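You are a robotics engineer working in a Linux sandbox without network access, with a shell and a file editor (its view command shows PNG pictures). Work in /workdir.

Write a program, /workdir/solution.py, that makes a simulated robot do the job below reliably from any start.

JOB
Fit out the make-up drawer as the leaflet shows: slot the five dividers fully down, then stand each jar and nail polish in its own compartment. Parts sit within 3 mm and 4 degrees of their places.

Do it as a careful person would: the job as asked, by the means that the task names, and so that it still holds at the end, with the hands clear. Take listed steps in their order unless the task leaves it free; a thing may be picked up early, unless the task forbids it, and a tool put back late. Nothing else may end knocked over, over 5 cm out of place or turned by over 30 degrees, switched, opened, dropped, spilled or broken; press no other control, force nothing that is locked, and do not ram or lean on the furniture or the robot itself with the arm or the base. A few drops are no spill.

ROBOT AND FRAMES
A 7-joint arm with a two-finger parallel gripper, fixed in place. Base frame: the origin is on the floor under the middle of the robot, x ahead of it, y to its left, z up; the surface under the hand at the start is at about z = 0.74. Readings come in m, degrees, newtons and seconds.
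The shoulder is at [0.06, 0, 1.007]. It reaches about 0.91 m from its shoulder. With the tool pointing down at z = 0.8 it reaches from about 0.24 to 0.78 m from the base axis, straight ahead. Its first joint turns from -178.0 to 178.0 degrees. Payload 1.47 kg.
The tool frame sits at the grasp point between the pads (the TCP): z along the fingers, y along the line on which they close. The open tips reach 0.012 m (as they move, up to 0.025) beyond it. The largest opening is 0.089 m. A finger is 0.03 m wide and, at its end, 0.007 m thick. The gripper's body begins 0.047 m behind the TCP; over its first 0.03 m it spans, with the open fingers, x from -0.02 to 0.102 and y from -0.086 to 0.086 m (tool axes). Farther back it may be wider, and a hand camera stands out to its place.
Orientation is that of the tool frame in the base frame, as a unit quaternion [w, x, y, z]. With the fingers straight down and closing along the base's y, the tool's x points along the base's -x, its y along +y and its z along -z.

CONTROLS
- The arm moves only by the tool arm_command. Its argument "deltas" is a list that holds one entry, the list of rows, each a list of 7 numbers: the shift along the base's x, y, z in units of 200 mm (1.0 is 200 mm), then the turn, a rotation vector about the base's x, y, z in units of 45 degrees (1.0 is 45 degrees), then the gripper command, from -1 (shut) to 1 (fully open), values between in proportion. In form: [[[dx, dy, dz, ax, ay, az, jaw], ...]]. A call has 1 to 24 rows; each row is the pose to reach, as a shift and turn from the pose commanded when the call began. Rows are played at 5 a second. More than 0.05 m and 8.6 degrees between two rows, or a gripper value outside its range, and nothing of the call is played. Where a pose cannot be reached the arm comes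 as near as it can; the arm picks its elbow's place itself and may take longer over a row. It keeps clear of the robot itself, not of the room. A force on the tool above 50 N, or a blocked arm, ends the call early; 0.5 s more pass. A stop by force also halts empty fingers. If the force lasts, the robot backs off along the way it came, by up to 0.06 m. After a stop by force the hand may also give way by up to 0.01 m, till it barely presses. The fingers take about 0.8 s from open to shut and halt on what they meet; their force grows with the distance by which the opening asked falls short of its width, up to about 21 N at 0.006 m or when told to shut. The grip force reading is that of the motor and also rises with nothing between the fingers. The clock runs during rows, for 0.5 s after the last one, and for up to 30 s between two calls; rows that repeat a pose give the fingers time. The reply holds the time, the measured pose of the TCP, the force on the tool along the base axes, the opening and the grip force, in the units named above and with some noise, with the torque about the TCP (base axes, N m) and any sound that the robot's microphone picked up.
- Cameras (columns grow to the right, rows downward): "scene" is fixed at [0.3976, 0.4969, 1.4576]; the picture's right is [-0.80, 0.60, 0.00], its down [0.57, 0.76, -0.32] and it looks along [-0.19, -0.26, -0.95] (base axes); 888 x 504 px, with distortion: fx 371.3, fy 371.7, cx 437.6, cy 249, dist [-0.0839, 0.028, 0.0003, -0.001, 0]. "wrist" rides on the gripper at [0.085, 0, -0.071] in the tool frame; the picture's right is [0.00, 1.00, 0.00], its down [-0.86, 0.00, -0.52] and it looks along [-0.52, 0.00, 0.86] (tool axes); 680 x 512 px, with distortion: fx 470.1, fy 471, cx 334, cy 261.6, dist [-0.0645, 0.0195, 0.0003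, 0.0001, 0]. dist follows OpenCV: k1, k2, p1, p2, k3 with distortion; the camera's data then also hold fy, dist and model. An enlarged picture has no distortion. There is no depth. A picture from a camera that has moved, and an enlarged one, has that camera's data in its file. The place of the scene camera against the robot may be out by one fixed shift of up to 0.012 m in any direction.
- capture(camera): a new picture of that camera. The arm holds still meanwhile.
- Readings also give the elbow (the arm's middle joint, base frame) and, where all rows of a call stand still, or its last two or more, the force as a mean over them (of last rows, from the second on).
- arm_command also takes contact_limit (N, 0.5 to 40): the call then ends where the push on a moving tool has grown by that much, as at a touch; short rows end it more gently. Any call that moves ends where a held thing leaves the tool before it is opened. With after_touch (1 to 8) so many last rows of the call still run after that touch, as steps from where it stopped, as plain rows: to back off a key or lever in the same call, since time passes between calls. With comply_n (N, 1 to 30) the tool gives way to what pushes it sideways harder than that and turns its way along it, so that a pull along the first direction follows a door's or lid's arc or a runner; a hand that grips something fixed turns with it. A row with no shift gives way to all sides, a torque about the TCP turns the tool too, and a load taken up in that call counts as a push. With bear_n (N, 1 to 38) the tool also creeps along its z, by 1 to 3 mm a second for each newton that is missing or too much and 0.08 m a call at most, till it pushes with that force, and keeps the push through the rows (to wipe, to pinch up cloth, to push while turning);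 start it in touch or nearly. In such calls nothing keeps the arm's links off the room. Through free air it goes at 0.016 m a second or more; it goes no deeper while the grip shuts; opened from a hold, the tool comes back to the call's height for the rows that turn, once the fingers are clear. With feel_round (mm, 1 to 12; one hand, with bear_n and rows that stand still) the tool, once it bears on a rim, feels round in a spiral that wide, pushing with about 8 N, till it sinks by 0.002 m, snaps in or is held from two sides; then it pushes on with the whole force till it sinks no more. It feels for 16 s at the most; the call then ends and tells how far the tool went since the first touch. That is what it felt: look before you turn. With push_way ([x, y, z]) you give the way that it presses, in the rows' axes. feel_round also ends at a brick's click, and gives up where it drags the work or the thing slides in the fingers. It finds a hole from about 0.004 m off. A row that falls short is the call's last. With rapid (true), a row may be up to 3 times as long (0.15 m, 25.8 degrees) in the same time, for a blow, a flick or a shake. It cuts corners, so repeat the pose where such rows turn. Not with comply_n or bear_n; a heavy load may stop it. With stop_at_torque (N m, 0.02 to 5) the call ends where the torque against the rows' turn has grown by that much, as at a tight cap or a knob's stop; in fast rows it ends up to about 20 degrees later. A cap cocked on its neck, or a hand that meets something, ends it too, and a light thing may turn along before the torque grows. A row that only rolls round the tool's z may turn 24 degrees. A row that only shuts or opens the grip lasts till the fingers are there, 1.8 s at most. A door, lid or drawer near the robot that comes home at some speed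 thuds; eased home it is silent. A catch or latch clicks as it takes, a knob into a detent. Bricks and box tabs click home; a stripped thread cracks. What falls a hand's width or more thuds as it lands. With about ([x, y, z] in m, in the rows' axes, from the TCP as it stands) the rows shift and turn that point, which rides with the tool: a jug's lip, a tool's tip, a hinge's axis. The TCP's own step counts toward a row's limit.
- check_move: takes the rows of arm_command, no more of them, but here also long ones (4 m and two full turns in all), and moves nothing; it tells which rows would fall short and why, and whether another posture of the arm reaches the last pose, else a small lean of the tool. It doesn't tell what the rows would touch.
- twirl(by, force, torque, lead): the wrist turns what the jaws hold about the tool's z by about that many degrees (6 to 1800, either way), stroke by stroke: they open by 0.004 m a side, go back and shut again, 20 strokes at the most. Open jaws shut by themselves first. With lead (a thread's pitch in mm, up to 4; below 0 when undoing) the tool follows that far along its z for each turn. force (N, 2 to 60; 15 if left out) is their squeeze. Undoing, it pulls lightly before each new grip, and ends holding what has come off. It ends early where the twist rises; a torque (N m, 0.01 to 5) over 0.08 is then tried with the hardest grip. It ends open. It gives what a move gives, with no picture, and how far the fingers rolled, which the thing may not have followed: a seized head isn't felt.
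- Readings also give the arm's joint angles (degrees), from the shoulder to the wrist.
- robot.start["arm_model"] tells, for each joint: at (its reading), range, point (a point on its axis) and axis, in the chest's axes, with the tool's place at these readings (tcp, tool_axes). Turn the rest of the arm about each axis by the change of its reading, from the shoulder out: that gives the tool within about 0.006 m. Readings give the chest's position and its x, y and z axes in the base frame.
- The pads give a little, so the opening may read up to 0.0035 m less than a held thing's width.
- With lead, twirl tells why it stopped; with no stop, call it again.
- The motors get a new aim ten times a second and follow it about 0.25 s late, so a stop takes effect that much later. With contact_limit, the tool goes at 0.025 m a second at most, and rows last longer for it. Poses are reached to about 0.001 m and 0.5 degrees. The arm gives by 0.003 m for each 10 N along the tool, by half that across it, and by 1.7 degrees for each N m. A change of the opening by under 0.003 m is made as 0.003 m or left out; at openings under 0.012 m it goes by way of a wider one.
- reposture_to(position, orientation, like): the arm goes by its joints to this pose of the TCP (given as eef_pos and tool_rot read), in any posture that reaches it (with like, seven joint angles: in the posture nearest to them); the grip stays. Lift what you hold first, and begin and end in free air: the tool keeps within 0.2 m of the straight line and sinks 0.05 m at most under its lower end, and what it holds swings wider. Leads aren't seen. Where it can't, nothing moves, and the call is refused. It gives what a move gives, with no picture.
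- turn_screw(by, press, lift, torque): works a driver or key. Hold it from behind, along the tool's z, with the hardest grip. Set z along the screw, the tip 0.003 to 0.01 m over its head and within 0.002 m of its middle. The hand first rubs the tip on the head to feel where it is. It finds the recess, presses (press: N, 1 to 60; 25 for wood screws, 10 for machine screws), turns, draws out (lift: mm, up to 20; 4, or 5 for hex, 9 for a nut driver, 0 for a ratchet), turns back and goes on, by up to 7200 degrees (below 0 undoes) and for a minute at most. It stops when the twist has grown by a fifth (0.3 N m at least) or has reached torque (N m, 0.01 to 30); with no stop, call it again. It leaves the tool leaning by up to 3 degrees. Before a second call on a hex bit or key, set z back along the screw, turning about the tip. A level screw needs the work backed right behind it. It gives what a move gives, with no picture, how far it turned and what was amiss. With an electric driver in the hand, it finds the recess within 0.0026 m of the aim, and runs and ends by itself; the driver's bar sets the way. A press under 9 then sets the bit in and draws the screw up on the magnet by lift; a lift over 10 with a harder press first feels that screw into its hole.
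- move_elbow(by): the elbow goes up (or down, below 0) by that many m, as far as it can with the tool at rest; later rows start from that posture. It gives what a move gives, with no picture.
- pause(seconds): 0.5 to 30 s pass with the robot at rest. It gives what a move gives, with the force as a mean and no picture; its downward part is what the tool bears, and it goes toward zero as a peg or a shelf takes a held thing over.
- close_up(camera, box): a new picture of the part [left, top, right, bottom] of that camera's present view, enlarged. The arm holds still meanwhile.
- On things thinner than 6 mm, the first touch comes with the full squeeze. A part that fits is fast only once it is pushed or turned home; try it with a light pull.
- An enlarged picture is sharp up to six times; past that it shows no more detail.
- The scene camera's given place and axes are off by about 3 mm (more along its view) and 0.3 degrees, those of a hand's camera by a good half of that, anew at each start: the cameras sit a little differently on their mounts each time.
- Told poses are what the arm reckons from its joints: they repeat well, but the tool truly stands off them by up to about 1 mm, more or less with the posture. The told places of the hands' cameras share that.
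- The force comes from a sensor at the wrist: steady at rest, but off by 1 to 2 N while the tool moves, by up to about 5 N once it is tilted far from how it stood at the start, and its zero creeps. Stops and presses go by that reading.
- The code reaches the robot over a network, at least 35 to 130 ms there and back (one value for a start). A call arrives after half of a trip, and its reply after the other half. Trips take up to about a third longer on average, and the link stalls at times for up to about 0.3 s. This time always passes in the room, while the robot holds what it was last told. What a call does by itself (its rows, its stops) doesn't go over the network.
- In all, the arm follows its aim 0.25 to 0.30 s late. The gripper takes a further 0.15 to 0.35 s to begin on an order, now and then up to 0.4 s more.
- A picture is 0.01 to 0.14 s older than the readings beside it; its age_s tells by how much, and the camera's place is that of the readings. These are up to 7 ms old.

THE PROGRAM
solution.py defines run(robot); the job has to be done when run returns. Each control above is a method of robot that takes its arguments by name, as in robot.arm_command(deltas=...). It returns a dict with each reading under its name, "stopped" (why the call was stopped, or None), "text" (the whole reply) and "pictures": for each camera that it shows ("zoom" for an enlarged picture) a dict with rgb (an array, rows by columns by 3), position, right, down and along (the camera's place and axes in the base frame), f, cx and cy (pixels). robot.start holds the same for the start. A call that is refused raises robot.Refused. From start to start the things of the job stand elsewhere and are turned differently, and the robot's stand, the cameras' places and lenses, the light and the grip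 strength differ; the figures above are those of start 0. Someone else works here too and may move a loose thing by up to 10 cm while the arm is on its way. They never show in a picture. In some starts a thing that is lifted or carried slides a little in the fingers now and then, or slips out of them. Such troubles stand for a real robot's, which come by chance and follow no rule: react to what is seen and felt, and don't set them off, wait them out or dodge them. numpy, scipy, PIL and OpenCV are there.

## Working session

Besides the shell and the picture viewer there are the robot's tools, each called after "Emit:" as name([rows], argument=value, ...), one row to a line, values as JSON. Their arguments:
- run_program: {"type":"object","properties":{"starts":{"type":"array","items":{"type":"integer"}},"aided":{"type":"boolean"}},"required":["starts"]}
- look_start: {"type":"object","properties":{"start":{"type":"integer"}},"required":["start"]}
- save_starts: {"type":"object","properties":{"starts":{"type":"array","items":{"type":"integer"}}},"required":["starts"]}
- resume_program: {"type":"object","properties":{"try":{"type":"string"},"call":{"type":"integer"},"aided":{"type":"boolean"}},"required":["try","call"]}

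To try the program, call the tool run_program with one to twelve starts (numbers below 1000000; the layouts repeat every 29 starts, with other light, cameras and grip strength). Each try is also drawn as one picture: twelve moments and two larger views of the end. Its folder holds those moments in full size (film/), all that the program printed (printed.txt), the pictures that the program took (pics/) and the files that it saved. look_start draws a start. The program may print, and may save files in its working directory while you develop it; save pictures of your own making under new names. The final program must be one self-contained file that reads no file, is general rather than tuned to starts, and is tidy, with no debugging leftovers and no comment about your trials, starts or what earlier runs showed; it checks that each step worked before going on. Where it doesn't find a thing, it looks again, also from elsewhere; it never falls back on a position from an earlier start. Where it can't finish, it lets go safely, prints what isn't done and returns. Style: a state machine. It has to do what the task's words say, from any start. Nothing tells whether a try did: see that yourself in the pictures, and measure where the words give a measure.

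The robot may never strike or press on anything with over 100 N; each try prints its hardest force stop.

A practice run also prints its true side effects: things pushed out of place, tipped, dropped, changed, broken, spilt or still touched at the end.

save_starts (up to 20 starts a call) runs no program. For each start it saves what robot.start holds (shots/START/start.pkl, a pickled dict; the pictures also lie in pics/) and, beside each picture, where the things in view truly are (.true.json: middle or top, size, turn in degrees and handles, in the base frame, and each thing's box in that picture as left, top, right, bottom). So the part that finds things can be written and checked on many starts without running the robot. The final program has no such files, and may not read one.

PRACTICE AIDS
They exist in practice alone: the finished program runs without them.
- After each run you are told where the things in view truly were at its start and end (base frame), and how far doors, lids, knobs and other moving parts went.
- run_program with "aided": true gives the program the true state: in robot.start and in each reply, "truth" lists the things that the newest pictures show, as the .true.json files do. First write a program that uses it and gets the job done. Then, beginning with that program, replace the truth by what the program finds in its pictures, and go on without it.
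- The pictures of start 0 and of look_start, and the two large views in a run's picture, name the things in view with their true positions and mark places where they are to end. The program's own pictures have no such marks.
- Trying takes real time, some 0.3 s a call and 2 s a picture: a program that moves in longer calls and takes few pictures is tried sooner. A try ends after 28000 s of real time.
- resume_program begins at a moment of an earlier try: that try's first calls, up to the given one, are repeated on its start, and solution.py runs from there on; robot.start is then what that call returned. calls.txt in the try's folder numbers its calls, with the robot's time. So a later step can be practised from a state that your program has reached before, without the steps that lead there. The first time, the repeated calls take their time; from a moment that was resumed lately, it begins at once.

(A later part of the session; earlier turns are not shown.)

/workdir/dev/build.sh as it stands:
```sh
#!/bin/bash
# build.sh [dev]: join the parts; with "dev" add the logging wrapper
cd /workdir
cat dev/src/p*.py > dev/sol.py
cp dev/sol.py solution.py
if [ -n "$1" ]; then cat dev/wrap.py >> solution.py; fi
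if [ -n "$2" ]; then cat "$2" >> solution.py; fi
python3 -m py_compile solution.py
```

```bash
cd /workdir; sed -n 1,330p dev/src/p7_job.py
```

```text
# ---------------------------------------------------------------- the job

# How far each part of a pose may be off (x, y, z, then the turns about them) when it is fitted.
LEVEL = (0.02, 0.02, 0.0005, 0.1 * DEG, 0.1 * DEG, 3 * DEG)
LOOSE = (0.02, 0.02, 0.004, 0.5 * DEG, 0.5 * DEG, 3 * DEG)
STOOD = (0.01, 0.005, 0.0005, 0.2 * DEG, 0.1 * DEG, 2 * DEG)
WIDE = (14, 8, 4, 2.5, 2)

ALL_GREEN = Body(np.array([(-2, -2, TABLE_Z, 2, 2, BOARD_Z, GREEN)]), np.eye(4))
TOLERANCE = 0.0025
LEAST_SUPPORT = {'jar': 0.55, 'nail polish': 0.42}


def stood(pose):
    """A divider's pose put upright on the board, with x pointing away from the robot."""
    away = pose if pose[:2, 0] @ pose[:2, 3] > 0 else pose @ HALF_TURN
    return level_pose((*pose[:2, 3], BOARD_Z + DIVIDER_HEIGHT / 2), yaw_of(away))


@dataclass(eq=False)
class Part:
    """A divider or an item: its model, and its place in the drawer's frame."""
    name: str
    kind: str
    model: object
    place: np.ndarray = None
    done: bool = False
    astray: bool = False
    picks: int = 0
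    presses: int = 0
    pushes: int = 0
    failures: int = 0
    missed_at: np.ndarray = None
    aimed_at: np.ndarray = None


class Job:
    MOST_TROUBLES, MOST_PICKS = 30, 12

    def __init__(self, robot):
        self.arm = Arm(robot)
        self.kinematics = self.arm.kinematics
        self.drawer = self.board = self.plan = None
        self.leaflets, self.dividers, self.items = [], [], []
        self.drawer_found = self.calibrated = self.surveyed = self.inspected = False
        self.part = self.move = self.hold = self.taken_at = None
        self.close_views, self.troubles = [], []

    def run(self):
        state = self.choose
        while state:
            try:
                state = state()
            except (Trouble, self.arm.robot.Refused) as trouble:
                self.troubles.append(str(trouble))
                state = self.recover if len(self.troubles) < self.MOST_TROUBLES + 4 else None
        self.report()

    def report(self):
        missing = [p.name for p in self.dividers + self.items if not p.done]
        if missing or not self.dividers:
            print('Not done:', ', '.join(missing) if self.dividers else 'any of it', '-', *self.troubles[-1:])
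        else:
            print('The drawer is fitted out.')

    # -- what is known of the scene

    def fitted_drawer(self):
        """The drawer with the dividers that are in it."""
        boxes = [placed_boxes(d.model.boxes, d.place) for d in self.dividers if d.done]
        return Body(np.vstack([self.drawer.boxes, *boxes]), self.drawer.pose)

    def surroundings(self, but=None):
        """All things that have been found, apart from the drawer and its dividers."""
        parts = [d for d in self.dividers if not d.done] + self.items
        things = [p.model for p in parts if p is not but and p.model.pose is not None]
        return [thing for thing in (self.board, *self.leaflets, *things) if thing]

    def scene(self, but=None):
        return [self.fitted_drawer(), *self.surroundings(but)]

    def in_drawer(self, x, y, z):
        return apply(self.drawer.pose, (x, y, z))

    @property
    def back(self):
        """The direction from the drawer's front to its back."""
        return yaw_of(self.drawer.pose) + np.pi / 2

    # -- looking

    @property
    def variation(self):
        """A turn that gives other views after a failure."""
        return (0, 35, -35)[self.part.failures % 3] * DEG

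    def look(self, target, distance, yaw, lean=0.0):
        """A picture of the target from the hand, which leans and turns further if it has to."""
        for swing, more in product((0, 40, -40, 90, -90, 180), range(0, 46, 5)):
            pose = camera_aim(target, distance, yaw + swing * DEG, lean + more * DEG)
            if self.kinematics.reaches(pose) and clearance(pose, FULL_OPENING, self.scene()) > 0.02:
                self.arm.travel(pose)
                self.arm.grip(FULL_OPENING)
                return self.arm.view()
        raise Trouble('there is no pose to look from')

    def track_drawer(self, view, spread=LEVEL):
        """Fit the drawer in a view, searching for it if it has been moved. What is in it goes along."""
        drawer, others = self.fitted_drawer(), self.surroundings() if self.board else [ALL_GREEN]
        fit = fit_thing([view], drawer, spread, others)
        if fit.support < 0.6:
            pose, _ = seek_body(view, drawer, 0.12, 24 * DEG)
            fit = max(fit, fit_thing([view], drawer.at(pose), spread, others, WIDE), key=lambda f: f.count)
        note('drawer', fit)
        self.drawer_found = fit.support > 0.5 and fit.count >= 30
        if not self.drawer_found:
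            raise Trouble('the drawer is not seen')
        self.drawer.pose = level_pose((*fit.pose[:2, 3], BOARD_Z), yaw_of(fit.pose))
        for part in self.dividers + self.items:
            if part.done:
                part.model.pose = self.drawer.pose @ part.place
        return fit

    def locate(self, part, views, wanted):
        """Find an item in some views and put its model there. Returns how well it fits, or zero."""
        others = self.scene(part)
        fit = locate_item(views, part.model, others, wanted)
        note('locate', part.name, fit)
        if fit.support < LEAST_SUPPORT[part.kind]:
            return 0.0
        part.model.pose = grounded(part.model.at(fit.pose), [self.drawer, self.board])
        part.model.pose = refit_item(views, part.model, others).pose
        return fit.support

    def misplacement(self, part):
        """Look straight down on an item in the drawer. Returns how far it stands from its place."""
        view = self.look((self.drawer.pose @ part.place)[:3, 3], 0.27, self.back + self.variation, 31 * DEG)
        self.track_drawer(view)
        place = self.drawer.pose @ part.place
        fit = refit_item([view], part.model.at(place), self.scene(part))
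        note('placed', part.name, fit, apply(invert(self.drawer.pose), fit.pose[:3, 3]) - part.place[:3, 3])
        if fit.support < 0.6:
            raise Trouble(f'the {part.name} does not stand in its compartment')
        part.model.pose = fit.pose
        return gap(fit.pose, place)[0]

    # -- states: what comes next

    def choose(self):
        """Name the first step that is still to be done. An item that fails twice waits for the others."""
        waiting = ([d for d in self.dividers if not d.done][:1]
                   or sorted((i for i in self.items if not i.done), key=lambda i: i.failures // 2))
        self.part = next((p for p in waiting if p.picks < self.MOST_PICKS), None)
        if len(self.troubles) >= self.MOST_TROUBLES or (waiting and not self.part):
            return self.withdraw
        if not self.drawer_found:
            return self.find_drawer
        if not self.calibrated:
            return self.calibrate_camera
        if not self.plan:
            return self.read_leaflet
        if not self.board:
            return self.find_rack
        if self.part in self.dividers:
            return self.find_divider
        if not self.surveyed:
            return self.survey_items
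        if self.part:
            return self.find_item
        return self.withdraw if self.inspected else self.inspect

    def recover(self):
        """After a trouble: put back what is held, and get the hand into free air."""
        arm, part = self.arm, self.part
        if part:
            part.failures, part.astray = part.failures + 1, True
        if self.hold is not None and arm.holding:
            arm.carry(shifted(self.taken_at, UP * 0.05), max(self.taken_at[2, 3] + HOVER, 0.90), 0.06)
            arm.feel(shifted(self.taken_at, -UP * 0.003), 5)
            part.model.pose = arm.pose @ self.hold
            self.release(arm.opening + 0.010)
        elif self.hold is not None:
            fallen = arm.pose @ self.hold
            part.model.pose, self.hold = shifted(fallen, UP * (BOARD_Z - fallen[2, 3])), None
        arm.move(arm.raised(arm.aim, Arm.TRAVEL_Z), 0.015)
        return self.choose

    def withdraw(self):
        self.arm.move(self.arm.raised(self.arm.aim, 1.0, self.arm.free_radius))
        return None

    # -- states: getting to know the scene

    def find_drawer(self):
        """Search the scene camera's picture first, then look round with the hand."""
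        arm = self.arm
        azimuths = sorted(np.arange(-90, 91, 36) * DEG, key=lambda a: -heading(a) @ arm.pose[:3, 3])
        for azimuth in (None, *azimuths):
            if azimuth is not None:
                arm.travel(camera_aim(0.55 * heading(azimuth) + BOARD_Z * UP, 0.5, azimuth, 31 * DEG))
            pose, score = seek_drawer(arm.view('scene' if azimuth is None else 'wrist'))
            note('seek', pose, score)
            if score > 0.55:
                self.drawer = Body(drawer_boxes(), pose)
                view = self.look(self.in_drawer(0, 0.02, 0), 0.45, self.back, 31 * DEG)
                self.drawer.pose, score = seek_body(view, self.fitted_drawer(), 0.12, 24 * DEG)
                note('seek', self.drawer.pose, score)
                if score > 0.5:
                    self.track_drawer(view, LOOSE)
                    return self.choose
        raise Trouble('the drawer is not found')

    def calibrate_camera(self):
        """Views of the drawer from several sides tell how the hand's camera really sits."""
        fits = []
        for distance, side, lean in ((0.45, 0, 31), (0.29, 90, 10), (0.29, -90, 10), (0.29, 0, 10)):
            view = self.look(self.in_drawer(0, 0, 0.02), distance, self.back + side * DEG, lean * DEG)
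            fits.append(self.track_drawer(view, LOOSE))
        self.arm.mounting = calibrate(fits)
        note('mounting', self.arm.mounting)
        self.track_drawer(view)
        self.calibrated = True
        return self.choose

    def find_leaflet(self, x, y):
        """Look for a leaflet that stands about there, in the drawer's frame. It becomes an obstacle."""
        view = self.look(self.in_drawer(0.92 * x, y + 0.03, 0.07), 0.47, self.back, 62 * DEG)
        pose, score = seek_leaflet(view, self.drawer.pose @ level_pose((x, y, TABLE_Z - BOARD_Z), 0))
        note('leaflet', pose, score)
        if score < 0.5:
            return None
        self.leaflets.append(Body(np.array([(-CARD_HALF, 0, -0.1, CARD_HALF, CARD_HEIGHT, 0, OTHER)]), pose @ CARD))
        return view, pose

    def read_leaflet(self):
        for y, x in product((0.24, 0.31, 0.17), (0, -0.12, 0.12)):
            self.leaflets = []
            found = self.find_leaflet(x, y)
            if found:
                view, pose = found
                self.plan = read_plan(self.arm.close_up(view, plan_corners(pose)), pose)
                note('plan', self.plan)
            if self.plan:
                self.arm.free_radius = pose[:3, 3] @ pose[:3, 1] - 0.07
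                x, y, _ = apply(invert(self.drawer.pose), pose[:3, 3])
                self.find_leaflet(x + 2 * CARD_HALF + 0.06, y + 0.04)
                return self.choose
        raise Trouble('the leaflet cannot be read')

    def find_rack(self):
        """Fit the board, which carries the rack with the dividers."""
        rack = [placed_boxes(divider_boxes(kind), rack_pose(x)) for kind, x in RACK]
        board = Body(np.vstack([board_boxes(), *rack]), self.drawer.pose)
        views = [self.look(self.in_drawer(0.26, 0.02, 0), 0.47, self.back, 31 * DEG)]
        for x in (-0.24, -0.14, -0.34):
            views.append(self.look(self.in_drawer(x, 0.02, 0), 0.47, self.back, 31 * DEG))
            pose, _ = seek_body(views[-1], board, 0.14, 24 * DEG, WHITE)
            fit = fit_thing(views, board.at(pose), LEVEL, [self.drawer], WIDE)
            note('board', fit)
            if fit.support > 0.6:
                self.board = Body(board_boxes(), level_pose((*fit.pose[:2, 3], BOARD_Z), yaw_of(fit.pose)))
                self.dividers = [Part(f'{kind} divider', kind, Body(divider_boxes(kind), self.board.pose @ rack_pose(x)))
                                 for kind, x in RACK]
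                self.items = [Part(f'{colour} {kind}', kind, Turned(colour, kind, None),
                                   make_pose((*self.plan[colour], FLOOR_TOP))) for colour, kind in ITEMS]
                return self.choose
        raise Trouble('the rack is not found')

    # -- taking and aiming, for all parts

    def close_in(self, tool):
        """Bring the open fingers round the part, from just above it."""
        self.part.picks += 1
        if self.arm.feel(tool, 5, 0.004):
            self.arm.move(backed(self.arm.aim, 0.03), 0.01)
            raise Trouble('the fingers met something')

    def take(self, grasp):
        """Grip, check the width and lift."""
        arm, opening = self.arm, self.arm.asked
        arm.grip(0.0)
        note('gripped', arm.reading)
        if not arm.holding or not -0.005 < arm.opening - grasp.width < 0.0036:
            arm.grip(opening)
            arm.move(backed(arm.aim, 0.03), 0.01)
            raise Trouble('the part is not between the fingers')
        self.hold, self.taken_at = invert(grasp.tool), arm.aim
        arm.move(shifted(arm.aim, UP * 0.02), 0.007)

    def release(self, opening):
        self.hold = None
        self.arm.grip(opening)

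    def tool_over(self, pose, height):
        """The tool's pose with the held part at a height over a pose."""
        return shifted(pose @ invert(self.hold), UP * height)

    def aim_over_place(self):
        """Follow the drawer until the held part hangs over its place."""
        part, arm = self.part, self.arm
        for _ in range(4):
            part.model.pose = arm.pose @ self.hold
            self.track_drawer(arm.view())
            place = self.drawer.pose @ part.place
            if np.linalg.norm((place - part.model.pose)[:2, 3]) < 0.008:
                return place
            arm.carry(self.tool_over(place, HOVER), arm.aim[2, 3], 0.0)
        raise Trouble('the drawer does not stay put')

    # -- states: dividers

    def find_divider(self):
        """Look straight down on the divider where it should stand."""
        part, pose = self.part, self.part.model.pose
        if not part.astray:
            view = self.look(pose[:3, 3] + UP * 0.02, 0.29, yaw_of(stood(pose)), 31 * DEG)
            fit = fit_thing([view], part.model, STOOD, self.scene(part))
            note('divider', fit)
            if fit.support > 0.7 and fit.sigma[0] < 0.001:
                part.model.pose = stood(fit.pose)
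                if self.divider_grasp(part):
                    return self.pick_divider
        return self.search_divider

    def search_divider(self):
        """Find a divider in any posture: first where it was last, then all along the board."""
        part = self.part
        for spot in (part.model.pose[:3, 3], *(self.in_drawer(x, 0, 0) for x in (-0.25, 0, 0.3))):
```

```bash
cd /workdir; sed -n 331,660p dev/src/p7_job.py; cat dev/wrap.py
```

```text
            view = self.look(0.8 * spot + 0.2 * self.in_drawer(0, 0, 0), 0.42, self.back + self.variation, 31 * DEG)
            self.track_drawer(view)
            others = self.scene(part)
            traces = [Traces(view, others, self.board)]
            line = trace_line(traces)
            if line is not None:
                traces += [Traces(self.look(line[:3, 3], 0.33, yaw_of(line) + side + self.variation), others, self.board)
                           for side in (-np.pi / 2, np.pi / 2)]
                fit = locate_divider(traces, part.kind, others)
                note('stray', fit, fit.pose[2, :3])
                if fit.support > 0.55 and fit.count > 40:
                    part.model.pose, self.close_views = fit.pose, [t.view for t in traces]
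                    return self.judge_divider
        raise Trouble(f'a {part.name} is not found')

    def judge_divider(self):
        """It may stand ready to be taken, or sit in a slot already; else it has to be righted."""
        part, pose, others = self.part, self.part.model.pose, self.scene(self.part)
        for slot in self.free_slots():
            x, y, z = apply(invert(self.drawer.pose @ slot), pose[:3, 3])
            askew = abs((pose[:3, 0] @ (self.drawer.pose @ slot)[:3, 1:3]))
            if (max(abs(x), abs(y), abs(z) / 4) < 0.004 and (askew < (0.025, 0.07)).all() and tilt_of(pose) < 10 * DEG
                    and part.presses < 2):
                part.place = slot
                return self.press_divider
        if tilt_of(pose) < 4 * DEG and abs(pose[2, 3] - stood(pose)[2, 3]) < 0.003:
            part.model.pose = stood(fit_thing(self.close_views, part.model.at(stood(pose)), STOOD, others).pose)
            if self.divider_grasp(part):
                return self.pick_divider
        return self.plan_rescue

    def plan_rescue(self):
        """Right a fallen divider. If there is no room for that, its neighbour goes first, or it is pushed free."""
        part = self.part
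        planner = RescuePlanner(self.arm, part.model, self.scene(part), self.board, part.failures)
        rescue = planner.next_rescue(part.kind, self.drawer)
        if not rescue or part.failures > 3:
            for other in self.dividers:
                if other.kind == part.kind and not (other is part or other.done or other.astray) and self.divider_grasp(other):
                    self.part, part.failures = other, 0
                    return self.find_divider
            self.move = planner.freeing_push(part.kind)
            if self.move:
                note('shove', *self.move)
                return self.push_fallen
        if not rescue:
            raise Trouble('there is no way to take a fallen divider')
        self.move = rescue
        note('rescue', self.move.grasp.width, self.move.taking.entry, self.move.taking.tool, self.move.taking.opening, self.move.target, self.move.setting.tool, self.move.grasp.tool[:3, 3])
        return self.lift_fallen

    def push_fallen(self):
        (start, end), arm = self.move, self.arm
        self.part.pushes += 1
        arm.travel(shifted(start, UP * 0.06))
        arm.grip(0.0)
        self.close_in(start)
        arm.feel(end, 8)
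        arm.move(shifted(arm.aim, 0.1 * (start - end)[:3, 3]))
        arm.move(shifted(arm.aim, UP * 0.06), 0.015)
        self.part.failures, self.part.astray = 0, True
        return self.choose

    def lift_fallen(self):
        arm, taking = self.arm, self.move.taking
        arm.grip(taking.opening)
        arm.travel(stand_off(taking.entry))
        arm.true_up(backed(taking.entry, 0.03))
        self.close_in(taking.entry)
        arm.feel(taking.tool, 8, 0.004)
        self.take(self.move.grasp)
        return self.set_fallen

    def set_fallen(self):
        """Lower it until it bears, let go, and leave the way that a hand would come."""
        part, arm, setting = self.part, self.arm, self.move.setting
        arm.travel(shifted(setting.tool, UP * 0.06), 0.98)
        arm.feel(shifted(setting.tool, -UP * 0.012), 6)
        note('laid', arm.pose, (arm.pose - setting.tool)[:3, 3] * 1e3, arm.reading)
        self.release(setting.opening)
        part.model.pose, part.astray, part.failures = self.move.target, tilt_of(self.move.target) > DEG, 0
        arm.feel(shifted(arm.aim, (setting.entry - setting.tool)[:3, 3]), 4)
        arm.move(backed(arm.aim, 0.045), 0.008)
        return self.choose

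    def free_slots(self):
        taken = [d.place[:3, 3] for d in self.dividers if d.done and d.kind == self.part.kind]
        return [slot for slot in slot_poses(self.part.kind) if not any(np.allclose(slot[:3, 3], t) for t in taken)]

    def divider_grasp(self, part):
        """A grasp at the middle of a standing divider, as deep as there is room for and as upright as reach allows."""
        for z, lean in product((0, 0.007), np.arange(0, 41, 4) * DEG):
            grasp = pad_grasp(np.array([0.012 * np.tan(lean), 0, z]), DIVIDER_THICK, lean, 0.0)
            tool = part.model.pose @ grasp.tool
            if (self.kinematics.reaches(tool, shifted(tool, UP * 0.06), swing=Kinematics.SWING)
                    and clearance(tool, 0.018, self.scene(part)) > 0.002):
                return grasp
        return None

    def pick_divider(self):
        part, arm, grasp = self.part, self.arm, self.divider_grasp(self.part)
        tool = part.model.pose @ grasp.tool
        arm.travel(shifted(tool, UP * 0.06))
        arm.grip(0.018)
        arm.true_up(shifted(tool, UP * 0.035))
        fit = fit_thing([arm.view()], part.model, (0.0002, *STOOD[1:]), self.scene(part), reaches=WIDE)
        note('hover', fit)
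        if fit.support < 0.6 or gap(fit.pose, part.model.pose)[0] > 0.003:
            raise Trouble('the divider has moved')
        self.close_in(tool)
        self.take(grasp)
        arm.move(shifted(tool, UP * 0.06), 0.015)
        return self.carry_divider

    def carry_divider(self):
        part, slot = self.part, self.free_slots()[0]
        options = []
        for place in (slot, slot @ HALF_TURN):
            tool = self.tool_over(self.drawer.pose @ place, 0)
            if self.kinematics.reaches(tool, shifted(tool, UP * HOVER)):
                options.append((abs(self.kinematics.polar(tool)[3]), place))
        if not options:
            raise Trouble('the slot is out of reach')
        part.place = min(options, key=lambda o: o[0])[1]
        hover = self.tool_over(self.drawer.pose @ part.place, HOVER)
        self.arm.carry(hover, hover[2, 3], 0.06)
        return self.slot_divider

    def slot_divider(self):
        part, arm = self.part, self.arm
        stop_height = Slotting(arm, self.hold, self.aim_over_place(), DIVIDER_LENGTH[part.kind]).lower()
        self.release(0.014)
        arm.move(shifted(arm.aim, UP * 0.06))
        part.model.pose = self.drawer.pose @ part.place
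        part.done = stop_height < 0.0012
        return self.choose if part.done else self.press_divider

    def press_divider(self):
        """Press on its top edge near both ends with the shut fingers; that also tells its height."""
        part, arm, heights = self.part, self.arm, []
        part.model.pose, part.presses = self.drawer.pose @ part.place, part.presses + 1
        for x in np.array((-1, 1, -1)) * (DIVIDER_LENGTH[part.kind] / 2 - 0.035):
            press = pad_grasp(np.array([x, 0, DIVIDER_HEIGHT / 2]), 0.0, 0.0, 0.0)
            tool = min((part.model.pose @ press.tool @ spin for spin in EITHER_WAY),
                       key=lambda t: abs(wrap(self.kinematics.polar(t)[3] - 0.3)))
            if not heights:
                arm.travel(shifted(tool, UP * 0.05))
                arm.grip(0.0)
            arm.move(shifted(tool, UP * 0.05))
            arm.feel(shifted(tool, -UP * 0.006), 10)
            heights.append(arm.pose[2, 3] - tool[2, 3])
            arm.move(shifted(tool, UP * 0.05))
        note('pressed', np.array(heights) * 1e3)
        if max(heights[1:]) > 0.002:
            raise Trouble('the divider is not fully down')
        part.done = True
        return self.choose

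    # -- states: jars and nail polishes

    def overview(self, x):
        return self.look(self.in_drawer(x, -0.01, 0), 0.46, self.back - np.pi / 2 + self.variation, 31 * DEG)

    def survey_items(self):
        views = [self.overview(x) for x in (0.10, 0.32)]
        self.track_drawer(views[0])
        for part in self.items:
            self.locate(part, views, lambda seed: True)
        self.surveyed = True
        return self.choose

    def search_item(self):
        """Look over the whole table for an item, though not again where it was just missed."""
        part, views = self.part, []
        missed_at, part.missed_at = part.missed_at, None
        for x in (0.32, 0.10, -0.12, -0.34, 0.5):
            views.append(self.overview(x))
            if x == 0.10:
                self.track_drawer(views[-1])
            if len(views) > 1 and self.locate(
                    part, views[-2:], lambda seed: missed_at is None or np.linalg.norm(seed - missed_at) > 0.025):
                return self.find_item
        raise Trouble(f'the {part.name} is not found')

    def find_item(self):
        """Close views from two sides, and from above if need be, give the item's place and posture."""
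        part = self.part
        if part.model.pose is None:
            return self.search_item
        middle, support = part.model.middle, 0.0
        azimuth = np.arctan2(middle[1], middle[0]) + self.variation
        self.close_views = []
        for side, lean in ((-55, 0), (55, 0), (0, 31)):
            self.close_views.append(self.look(middle, 0.27, azimuth + side * DEG, lean * DEG))
            if side >= 0 and support < 0.75:
                support = self.locate(part, self.close_views, lambda seed: np.linalg.norm(seed - middle) < 0.16)
            if support >= 0.75:
                break
        if not support:
            part.model.pose, part.missed_at = None, middle
            raise Trouble(f'the {part.name} is not where it was')
        if np.linalg.norm(part.model.middle - middle) > 0.04:
            raise Trouble(f'the {part.name} has moved')
        in_place = gap(part.model.pose, self.drawer.pose @ part.place)[0] < 0.012
        return self.check_item if in_place and tilt_of(part.model.pose) < 2 * DEG else self.plan_move

    def plan_move(self):
        """Choose a grasp and a target. Where no grasp has room, a push or a tight squeeze is tried."""
        part, place = self.part, self.drawer.pose @ self.part.place
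        planner = Planner(self.arm, part.model, self.scene(part), self.board, part.failures)
        move = planner.next_move(place, (0.0015, 0.0))
        if not move and part.pushes < 3:
            self.move = planner.righting_push()
            if self.move:
                note('shove', *self.move)
                return self.push_fallen
        move = self.move = move or planner.next_move(place, (-0.002,))
        if not move:
            raise Trouble(f'there is no way to take the {part.name}')
        # The jaws centre what they grip, so a slight move aims off by what the last one missed across them.
        if move.slight and part.aimed_at is not None:
            across = (move.target @ move.setting.tool)[:3, 1]
            miss = across @ (part.model.pose - self.drawer.pose @ part.aimed_at)[:3, 3]
            move.target = shifted(move.target, -across * np.clip(miss, -TOLERANCE, TOLERANCE))
        note('move', self.move.final, part.model.pose @ self.move.taking.tool, self.move.target @ self.move.setting.tool, self.move.opening, self.move.taking.tool[:3, 3] * 1e3, 180 - tilt_of(self.move.taking.tool) / DEG, self.move.slight)
        return self.pick_item

    def pick_item(self):
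        """Take it. Before a slight move it has just been measured; else a last look comes first."""
        part, arm, move = self.part, self.arm, self.move
        arm.grip(move.opening)
        arm.travel(stand_off(part.model.pose @ move.taking.tool))
        if not move.slight:
            view, others = arm.view(), self.scene(part)
            fit = refit_item([view], part.model, others)
            note('hover', fit)
            if fit.support < 0.3 or np.linalg.norm(part.model.at(fit.pose).middle - part.model.middle) > 0.005:
                raise Trouble(f'the {part.name} has moved')
            part.model.pose = refit_item([view, *self.close_views], part.model, others).pose
            note('refined', part.model.pose)
        tool = part.model.pose @ move.taking.tool
        arm.true_up(backed(tool, 0.03))
        self.close_in(tool)
        self.take(move.setting)
        return self.set_item if move.slight else self.leave_edge

    def leave_edge(self):
        """Bring it in from the table's front edge, as far as the way is clear, before it is lifted high."""
        part, arm = self.part, self.arm
        x, y, _ = apply(invert(self.board.pose), part.model.middle)
        if y < -0.11:
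            inward = self.board.pose[:3, :3] @ (np.clip(x, -0.3, 0.3) - x, -0.07 - y, 0.01)
            others, goal = [thing for thing in self.scene(part) if thing is not self.board], arm.aim
            for tool in arm.line(shifted(arm.aim, inward), 0.01):
                skin = apply(tool @ self.hold, ring_points(sum(SHAPES[part.kind], ())))
                room = min(clearance(tool, arm.opening, others), *(thing.distance(skin) for thing in others))
                if room < 0.012 or not arm.can_work_at(tool, tool):
                    break
                goal = tool
            note('inward', gap(goal, arm.aim)[0])
            arm.move(goal)
        return self.carry_item

    def carry_item(self):
        arm, move = self.arm, self.move
        hover = self.tool_over(move.target, HOVER)
        if max(tilt_of(pose @ UPSIDE_DOWN) for pose in (arm.aim, hover)) > 28 * DEG:
            arm.travel(hover)
        else:
            arm.carry(hover, max(hover[2, 3], 0.90), 0.03)
        if move.final:
            move.target = self.aim_over_place()
        arm.true_up(self.tool_over(move.target, HOVER - 0.015))
        return self.set_item

    def set_item(self):
        """Lower the item until it touches, and let go."""
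        part, arm, move = self.part, self.arm, self.move
        if not arm.feel(self.tool_over(move.target, 0.008), 4, 0.005):
            arm.true_up(arm.aim)
            arm.feel(self.tool_over(move.target, -0.006), 3.5, 0.0015)
        height = (arm.pose @ self.hold - move.target)[2, 3]
        note('set', arm.pose @ self.hold, (arm.pose @ self.hold - move.target)[:3, 3] * 1e3, arm.reading)
        if height > 0.02:
            raise Trouble(f'something is in the way of the {part.name}')
        self.release(move.setting.width + RELEASE)
        part.model.pose = move.target
        part.aimed_at = invert(self.drawer.pose) @ move.target if move.final else None
        arm.move(shifted(arm.aim, UP * 0.025), 0.008)
        return self.check_item if move.final else self.choose

    def check_item(self):
        """Measure it from above; if it stands off its place, it is moved by that much."""
        part = self.part
        part.done = self.misplacement(part) < min(TOLERANCE, 0.0015 + 0.0002 * part.picks)
        return self.choose if part.done or part.picks >= self.MOST_PICKS else self.plan_move

    def inspect(self):
        """A last look at each thing in the drawer."""
        for part in self.items:
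            self.part, part.done = part, False
            part.done = self.misplacement(part) < TOLERANCE
        self.inspected = all(part.done for part in self.items)
        return self.choose


def note(*what):
    pass


def run(robot):
    Job(robot).run()


# ======== development wrapper (not part of the final program)
import pickle as _pk
_LOG = []
_LAST = {}


def _fmt(x):
    if isinstance(x, Fit) and x.pose is None:
        return 'Fit(None)'
    if isinstance(x, Fit):
        return 'Fit(%s yaw %.2f tilt %.2f sup %.2f n %d sig %s)' % ((x.pose[:3, 3] * 1e3).round(1), yaw_of(x.pose) / DEG, tilt_of(x.pose) / DEG, x.support, x.count, np.r_[x.sigma[:3] * 1e3, x.sigma[3:] / DEG].round(2))
    if isinstance(x, dict) and 'eef_pos' in x:
        return 'R(%s F%s T%s w%.1f ff%s %s)' % ((np.array(x['eef_pos']) * 1e3).round(1), x['force'], x['torque'], x['gripper_width'] * 1e3, x['finger_force'], x['stopped'] or '')
    if isinstance(x, np.ndarray) and x.shape == (4, 4):
        return 'P(%s yaw %.2f tilt %.1f)' % ((x[:3, 3] * 1e3).round(1), yaw_of(x) / DEG, tilt_of(x) / DEG)
    if isinstance(x, np.ndarray) and x.shape == (6,):
        return str(np.r_[x[:3] * 1e3, x[3:] / DEG].round(2))
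    if isinstance(x, np.ndarray):
        return str(x.round(4))
    if isinstance(x, float):
        return '%.4g' % x
    return str(x)


def note(*what):
    _LOG.append('[%d] ' % _LAST.get('n', 0) + ' '.join(_fmt(w) for w in what))


class _Proxy:
    def __init__(self, robot):
        self._r, self.start, self.Refused, self.calls = robot, robot.start, robot.Refused, []

    def __getattr__(self, name):
        def call(**kw):
            _LAST['n'] = len(self.calls) + 1
            try:
                r = getattr(self._r, name)(**kw)
            except self.Refused as e:
                self.calls.append((name, kw, 'refused: %s' % e))
                note('REFUSED', name, e)
                raise
            keep = dict(r)
            keep['pictures'] = {c: {k: v for k, v in p.items() if k != 'rgb'} for c, p in r['pictures'].items()}
            self.calls.append((name, kw, keep))
            if r.get('stopped') and 'contact_limit' not in kw:
                note('STOP', name, r['stopped'])
            for line in r['text'].split('\n'):
                if any(w in line for w in ('sound', 'heard', 'thud', 'click', 'out of reach')):
                    note('TEXT', line)
            return r
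        return call


_run = run


def run(robot):
    import traceback, time
    proxy = _Proxy(robot)
    for name, f in list(vars(Job).items()):
        if callable(f) and f.__code__.co_argcount == 1 and not name.startswith('_') and name not in ('run', 'fitted_drawer', 'obstacles', 'holding', 'scene', 'surroundings', 'choose', 'report', 'aim_over_place', 'variation'):
            def wrapped(self, f=f, name=name):
                note('==', name, getattr(self.part, 'name', ''))
                try:
                    return f(self)
                except Trouble as e:
                    note('TROUBLE', name, e)
                    raise
            wrapped.__name__ = name
            setattr(Job, name, wrapped)
    t0 = time.process_time()
    try:
        _run(proxy)
    except Exception:
        note(traceback.format_exc())
        print('CRASH', traceback.format_exc()[-400:])
    note('cpu', time.process_time() - t0)
    open('log.txt', 'w').write('\n'.join(_LOG) + '\n')
    _pk.dump((robot.start, proxy.calls), open('calls.pkl', 'wb'))
```

```bash
cd /workdir; dev/build.sh dev; cat dev/ev.py; cat dev/lg.sh
```

```text
import sys; sys.path.insert(0,'/workdir/dev')
from dv import *
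from collections import Counter
for d in sorted(glob.glob('runs/%s_*'%sys.argv[1])):
    r=Run(d); T=truths(r); s=d[5:]+' '
    if 'make-up drawer' in T:
        t=T['make-up drawer']; D=r.fitpose('drawer'); yaw=yaw_of(D)
        c=np.array(t['centre'])+0.0125*heading(yaw+np.pi/2); D=level_pose((c[0],c[1],BOARD_Z),yaw)
        for c,k in ITEMS:
            t=T.get(c+' '+k)
            if t:
                p=apply(invert(D),t['centre']); e=min((p[:2]-q for q in np.array(COMPARTMENTS)),key=np.linalg.norm)
                s+='%s(%.1f,%.1f) '%(c[0:2],*e*1e3) if np.linalg.norm(e)<.02 else c[:2]+'-- '
    s+=' snags '+','.join(m.group(2) for m in re.finditer(r'seated (\S+) (\d+)',r.log))+' stops '+','.join('%.1f'%float(m.group(1)) for m in re.finditer(r'seated (\S+) (\d+)',r.log))
    s+=' picks %d cpu %s'%(r.log.count('gripped'),re.search(r'cpu (\S+)',r.log).group(1))
    print(s)
    for k,v in Counter(re.findall(r'TROUBLE (.*)',r.log)+re.findall(r'\] (REFUSED.*|TEXT.*|pressed.*|LOST)',r.log)).items(): print('      ',v,k[:150])
#!/bin/bash
# lg.sh dir [pattern to start from] [lines]
grep -vE "^\[[0-9]+\] h " runs/$1/log.txt | sed -E 's/ sig \[[^]]*\]//; s/ +/ /g; s/stopped in row ([0-9]+): the force.*/STOP \1/' | awk -v p="${2:-.}" '$0~p{f=1} f' | head -${3:-60} | cut -c1-${4:-190}
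```

Emit:
run_program(starts=[347,331,351,353,356,357], aided=true)

```text
start 347: the program ran to its end; ended at 824 s after 582 calls; force stops 0; side effects: none; picture: runs/025_start347/film.png
truly, at the start (base frame, m): make-up drawer middle [0.238, 0.486, 0.788], turned -46.0 degrees; long divider middle [0.005, 0.713, 0.769], turned 44.0 degrees; long divider middle [0.028, 0.689, 0.769], turned 44.0 degrees; short divider middle [0.052, 0.664, 0.769], turned 44.0 degrees; short divider middle [0.075, 0.64, 0.769], turned 44.0 degrees; short divider middle [0.099, 0.615, 0.769], turned 44.0 degrees; pink jar middle [0.327, 0.13, 0.777], turned -60.0 degrees; blue jar middle [0.176, 0.289, 0.777], turned -144.0 degrees; yellow jar middle [0.525, 0.203, 0.764], turned -143.0 degrees; red nail polish middle [0.43, 0.395, 0.779], turned -70.0 degrees; purple nail polish middle [0.466, 0.487, 0.779], turned -180.0 degrees; teal nail polish middle [0.319, 0.265, 0.779], turned -46.0 degrees; green work board middle [0.23, 0.479, 0.751], turned -46.0 degrees
truly, at the end (base frame, m): make-up drawer middle [0.238, 0.486, 0.788], turned -46.0 degrees; long divider middle [0.223, 0.473, 0.775], turned 134.0 degrees; long divider middle [0.269, 0.517, 0.775], turned 134.0 degrees; short divider middle [0.201, 0.542, 0.775], turned 44.0 degrees; short divider middle [0.246, 0.495, 0.775], turned 44.0 degrees; short divider middle [0.292, 0.448, 0.775], turned 44.0 degrees; pink jar middle [0.224, 0.61, 0.783], turned 7.0 degrees; blue jar middle [0.269, 0.563, 0.783], turned -145.0 degrees; yellow jar middle [0.36, 0.47, 0.783], turned -10.0 degrees; red nail polish middle [0.133, 0.521, 0.785], turned -71.0 degrees; purple nail polish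 middle [0.269, 0.472, 0.785], turned 178.0 degrees; teal nail polish middle [0.269, 0.382, 0.785], turned -48.0 degrees; green work board middle [0.23, 0.479, 0.751], turned -46.0 degrees; drawer leaflet middle [0.454, 0.725, 0.873], turned -46.0 degrees
The drawer is fitted out.

start 331: the program ran to its end; ended at 1049 s after 713 calls; force stops 0; side effects: none; picture: runs/025_start331/film.png
truly, at the start (base frame, m): make-up drawer middle [0.354, 0.377, 0.788], turned -46.0 degrees; long divider middle [0.12, 0.603, 0.769], turned 44.0 degrees; long divider middle [0.144, 0.579, 0.769], turned 44.0 degrees; short divider middle [0.168, 0.554, 0.769], turned 44.0 degrees; short divider middle [0.191, 0.53, 0.769], turned 44.0 degrees; short divider middle [0.215, 0.506, 0.769], turned 44.0 degrees; pink jar middle [0.408, 0.026, 0.773], turned -152.0 degrees; blue jar middle [0.657, 0.112, 0.764], turned 40.0 degrees; yellow jar middle [0.722, 0.176, 0.764], turned 48.0 degrees; red nail polish middle [0.634, 0.317, 0.779], turned 4.0 degrees; purple nail polish middle [0.467, 0.173, 0.779], turned -162.0 degrees; teal nail polish middle [0.529, 0.211, 0.779], turned 54.0 degrees; green work board middle [0.347, 0.37, 0.751], turned -46.0 degrees; drawer leaflet middle [0.556, 0.635, 0.873], turned -38.0 degrees
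truly, at the end (base frame, m): make-up drawer middle [0.354, 0.377, 0.788], turned -46.0 degrees; long divider middle [0.34, 0.364, 0.775], turned 134.0 degrees; long divider middle [0.386, 0.408, 0.775], turned 134.0 degrees; short divider middle [0.317, 0.433, 0.775], turned 44.0 degrees; short divider middle [0.363, 0.386, 0.775], turned 44.0 degrees; short divider middle [0.408, 0.339, 0.775], turned 44.0 degrees; pink jar middle [0.339, 0.501, 0.783], turned -105.0 degrees; blue jar middle [0.385, 0.454, 0.783], turned -139.0 degrees; yellow jar middle [0.476, 0.361, 0.783], turned 7.0 degrees; red nail polish middle [0.248, 0.41, 0.785], turned 16.0 degrees; purple nail polish middle [0.385, 0.363, 0.785], turned -120.0 degrees; teal nail polish middle [0.385, 0.272, 0.785], turned 68.0 degrees; green work board middle [0.347, 0.37, 0.751], turned -46.0 degrees; drawer leaflet middle [0.556, 0.635, 0.873], turned -38.0 degrees
The drawer is fitted out.

start 351: the program ran to its end; ended at 881 s after 623 calls; force stops 0; side effects: none; picture: runs/025_start351/film.png
truly, at the start (base frame, m): make-up drawer middle [0.29, 0.431, 0.788], turned -45.0 degrees; long divider middle [0.053, 0.654, 0.769], turned 45.0 degrees; long divider middle [0.077, 0.63, 0.769], turned 45.0 degrees; short divider middle [0.101, 0.606, 0.769], turned 45.0 degrees; short divider middle [0.125, 0.582, 0.769], turned 45.0 degrees; short divider middle [0.149, 0.558, 0.769], turned 45.0 degrees; pink jar middle [0.512, 0.173, 0.777], turned -64.0 degrees; blue jar middle [0.421, 0.09, 0.777], turned 103.0 degrees; yellow jar middle [0.653, 0.281, 0.774], turned 113.0 degrees; red nail polish middle [0.467, 0.279, 0.779], turned 9.0 degrees; purple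 nail polish middle [0.548, 0.479, 0.757], turned -47.0 degrees; teal nail polish middle [0.339, 0.199, 0.779], turned -118.0 degrees; green work board middle [0.283, 0.424, 0.751], turned -45.0 degrees
truly, at the end (base frame, m): make-up drawer middle [0.29, 0.431, 0.788], turned -45.0 degrees; long divider middle [0.276, 0.418, 0.775], turned 135.0 degrees; long divider middle [0.321, 0.463, 0.775], turned 135.0 degrees; short divider middle [0.253, 0.486, 0.775], turned 45.0 degrees; short divider middle [0.299, 0.441, 0.775], turned 45.0 degrees; short divider middle [0.345, 0.394, 0.775], turned 45.0 degrees; pink jar middle [0.276, 0.554, 0.783], turned 11.0 degrees; blue jar middle [0.322, 0.508, 0.783], turned 163.0 degrees; yellow jar middle [0.414, 0.418, 0.783], turned 148.0 degrees; red nail polish middle [0.184, 0.464, 0.785], turned 25.0 degrees; purple nail polish middle [0.321, 0.417, 0.785], turned -151.0 degrees; teal nail polish middle [0.324, 0.327, 0.785], turned -103.0 degrees; green work board middle [0.283, 0.424, 0.751], turned -45.0 degrees
The drawer is fitted out.

start 353: the program ran to its end; ended at 828 s after 573 calls; force stops 0; side effects: none; picture: runs/025_start353/film.png
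truly, at the start (base frame, m): make-up drawer middle [0.305, 0.439, 0.788], turned -44.0 degrees; long divider middle [0.064, 0.657, 0.769], turned 46.0 degrees; long divider middle [0.088, 0.634, 0.769], turned 46.0 degrees; short divider middle [0.113, 0.61, 0.769], turned 46.0 degrees; short divider middle [0.137, 0.587, 0.769], turned 46.0 degrees; short divider middle [0.162, 0.563, 0.769], turned 46.0 degrees; pink jar middle [0.628, 0.275, 0.777], turned -155.0 degrees; blue jar middle [0.397, 0.063, 0.773], turned 38.0 degrees; yellow jar middle [0.474, 0.21, 0.777], turned 135.0 degrees; red nail polish middle [0.45, 0.51, 0.779], turned -45.0 degrees; purple nail polish middle [0.49, 0.286, 0.779], turned 134.0 degrees; teal nail polish middle [0.444, 0.315, 0.779], turned 58.0 degrees; green work board middle [0.298, 0.432, 0.751], turned -44.0 degrees
truly, at the end (base frame, m): make-up drawer middle [0.305, 0.439, 0.788], turned -44.0 degrees; long divider middle [0.291, 0.425, 0.775], turned 136.0 degrees; long divider middle [0.336, 0.471, 0.775], turned 136.0 degrees; short divider middle [0.267, 0.493, 0.775], turned 46.0 degrees; short divider middle [0.313, 0.449, 0.775], turned 46.0 degrees; short divider middle [0.36, 0.403, 0.775], turned 46.0 degrees; pink jar middle [0.288, 0.563, 0.783], turned -94.0 degrees; blue jar middle [0.334, 0.518, 0.783], turned 66.0 degrees; yellow jar middle [0.428, 0.428, 0.783], turned 106.0 degrees; red nail polish middle [0.2, 0.471, 0.785], turned -44.0 degrees; purple nail polish middle [0.336, 0.426, 0.785], turned 151.0 degrees; teal nail polish middle [0.34, 0.336, 0.785], turned 120.0 degrees; green work board middle [0.298, 0.432, 0.751], turned -44.0 degrees
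The drawer is fitted out.

start 356: the program ran to its end; ended at 906 s after 634 calls; force stops 0; side effects: none; picture: runs/025_start356/film.png
truly, at the start (base frame, m): make-up drawer middle [0.51, 0.3, 0.788], turned -90.0 degrees; long divider middle [0.5, 0.625, 0.769], turned 0.0 degrees; long divider middle [0.5, 0.591, 0.769], turned 0.0 degrees; short divider middle [0.5, 0.557, 0.769], turned 0.0 degrees; short divider middle [0.5, 0.523, 0.769], turned 0.0 degrees; short divider middle [0.5, 0.489, 0.769], turned 0.0 degrees; pink jar middle [0.675, -0.004, 0.777], turned 124.0 degrees; blue jar middle [0.346, 0.285, 0.777], turned -177.0 degrees; yellow jar middle [0.575, -0.065, 0.773], turned -16.0 degrees; red nail polish middle [0.568, 0.05, 0.779], turned -14.0 degrees; purple nail polish middle [0.67, 0.148, 0.779], turned -98.0 degrees; teal nail polish middle [0.483, 0.108, 0.779], turned -37.0 degrees; green work board middle [0.5, 0.3, 0.751], turned -90.0 degrees
truly, at the end (base frame, m): make-up drawer middle [0.51, 0.3, 0.788], turned -90.0 degrees; long divider middle [0.49, 0.3, 0.775], turned 90.0 degrees; long divider middle [0.554, 0.3, 0.775], turned 90.0 degrees; short divider middle [0.522, 0.365, 0.775], turned 0.0 degrees; short divider middle [0.522, 0.3, 0.775], turned 0.0 degrees; short divider middle [0.522, 0.235, 0.775], turned 0.0 degrees; pink jar middle [0.586, 0.398, 0.783], turned 169.0 degrees; blue jar middle [0.586, 0.331, 0.783], turned 168.0 degrees; yellow jar middle [0.586, 0.203, 0.783], turned 28.0 degrees; red nail polish middle [0.458, 0.398, 0.785], turned -14.0 degrees; purple nail polish middle [0.522, 0.268, 0.785], turned -113.0 degrees; teal nail polish middle [0.459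, 0.202, 0.785], turned -53.0 degrees; green work board middle [0.5, 0.3, 0.751], turned -90.0 degrees; drawer leaflet middle [0.828, 0.357, 0.873], turned -90.0 degrees
The drawer is fitted out.

start 357: the program ran to its end; ended at 999 s after 670 calls; force stops 0; side effects: none; picture: runs/025_start357/film.png
truly, at the start (base frame, m): make-up drawer middle [0.29, 0.502, 0.788], turned -45.0 degrees; long divider middle [0.053, 0.725, 0.769], turned 45.0 degrees; long divider middle [0.077, 0.701, 0.769], turned 45.0 degrees; short divider middle [0.101, 0.677, 0.769], turned 45.0 degrees; short divider middle [0.125, 0.653, 0.769], turned 45.0 degrees; short divider middle [0.149, 0.629, 0.769], turned 45.0 degrees; pink jar middle [0.675, 0.318, 0.764], turned -130.0 degrees; blue jar middle [0.376, 0.126, 0.774], turned 141.0 degrees; yellow jar middle [0.474, 0.199, 0.777], turned -37.0 degrees; red nail polish middle [0.421, 0.317, 0.779], turned 73.0 degrees; purple nail polish middle [0.561, 0.41, 0.779], turned 130.0 degrees; teal nail polish middle [0.461, 0.362, 0.779], turned 29.0 degrees; green work board middle [0.283, 0.495, 0.751], turned -45.0 degrees
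truly, at the end (base frame, m): make-up drawer middle [0.29, 0.502, 0.788], turned -45.0 degrees; long divider middle [0.276, 0.489, 0.775], turned 135.0 degrees; long divider middle [0.321, 0.534, 0.775], turned 135.0 degrees; short divider middle [0.253, 0.557, 0.775], turned 45.0 degrees; short divider middle [0.299, 0.511, 0.775], turned 45.0 degrees; short divider middle [0.345, 0.466, 0.775], turned 45.0 degrees; pink jar middle [0.275, 0.626, 0.783], turned -109.0 degrees; blue jar middle [0.321, 0.58, 0.783], turned -14.0 degrees; yellow jar middle [0.413, 0.488, 0.783], turned -67.0 degrees; red nail polish middle [0.184, 0.535, 0.785], turned 119.0 degrees; purple nail polish middle [0.322, 0.488, 0.785], turned 130.0 degrees; teal nail polish middle [0.322, 0.397, 0.785], turned 30.0 degrees; green work board middle [0.283, 0.495, 0.751], turned -45.0 degrees; drawer leaflet middle [0.49, 0.737, 0.873], turned -39.0 degrees
The drawer is fitted out.
```

```bash
cd /workdir; python3 dev/ev.py 025; grep -h "inward\|shove" runs/025_*/log.txt
```

```text
025_start331 pi(-1.7,-0.1) ye(-0.9,0.2) bl(-1.0,-0.0) te(-0.7,-0.1) pu(-0.8,-0.1) re(-0.1,-1.8)  snags 0,2,3,2,1 stops 6.0,-0.2,0.0,-0.4,-0.3 picks 16 cpu 35.04
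       1 set_item something is in the way of the purple nail polish
       1 pressed [-0.1833 -0.2833 -0.2833]
025_start347 pi(-1.6,-0.2) ye(-1.4,0.9) bl(-1.6,-0.3) te(-1.0,1.3) pu(-0.9,0.2) re(-0.5,-0.5)  snags 1,3,0,0,2 stops -0.0,0.8,0.1,0.3,-0.7 picks 12 cpu 28.28
025_start351 pi(0.8,1.3) ye(-0.4,2.3) bl(0.9,1.1) te(-0.0,1.3) pu(-0.7,-0.6) re(-0.9,-0.4)  snags 0,0,0,0,2 stops -0.7,0.6,-0.4,0.4,0.3 picks 14 cpu 30.68
025_start353 pi(-0.6,1.7) ye(-1.1,1.2) bl(-1.3,1.1) te(-0.9,0.9) pu(-1.1,-0.4) re(-0.4,1.4)  snags 1,2,0,0,1 stops 0.2,0.0,0.1,-0.4,-0.5 picks 12 cpu 34.43
025_start356 pi(-0.4,0.1) ye(-0.4,-0.1) bl(1.6,0.0) te(0.4,-0.1) pu(-0.5,-0.5) re(-0.6,-0.9)  snags 1,1,2,0,0 stops 0.2,4.1,0.1,0.0,-0.3 picks 13 cpu 30.64
       1 pick_divider stopped in row 4: the held thing left the tool; the commanded pose is now the measured one
       1 pressed [-0.5833 -0.5833 -0.4833]
025_start357 pi(-0.6,1.4) ye(-0.4,0.8) bl(-0.5,1.2) te(-0.8,-0.9) pu(0.1,0.1) re(-0.9,-0.3)  snags 0,0,0,1,1 stops -0.2,1.1,0.7,-0.4,0.0 picks 14 cpu 35.95
       2 pick_item the fingers met something
       1 pick_item the blue jar has moved
       1 find_item the blue jar has moved
[355] inward 0.1267
[381] inward 0.05525
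[447] inward 0.05793
[473] inward 0.0546
[541] inward 0.05605
[348] inward 0.1054
[438] inward 0.0463
[417] inward 0.07789
[451] inward 0.05031
[403] inward 0.131
[487] inward 0
[402] inward 0.1282
```

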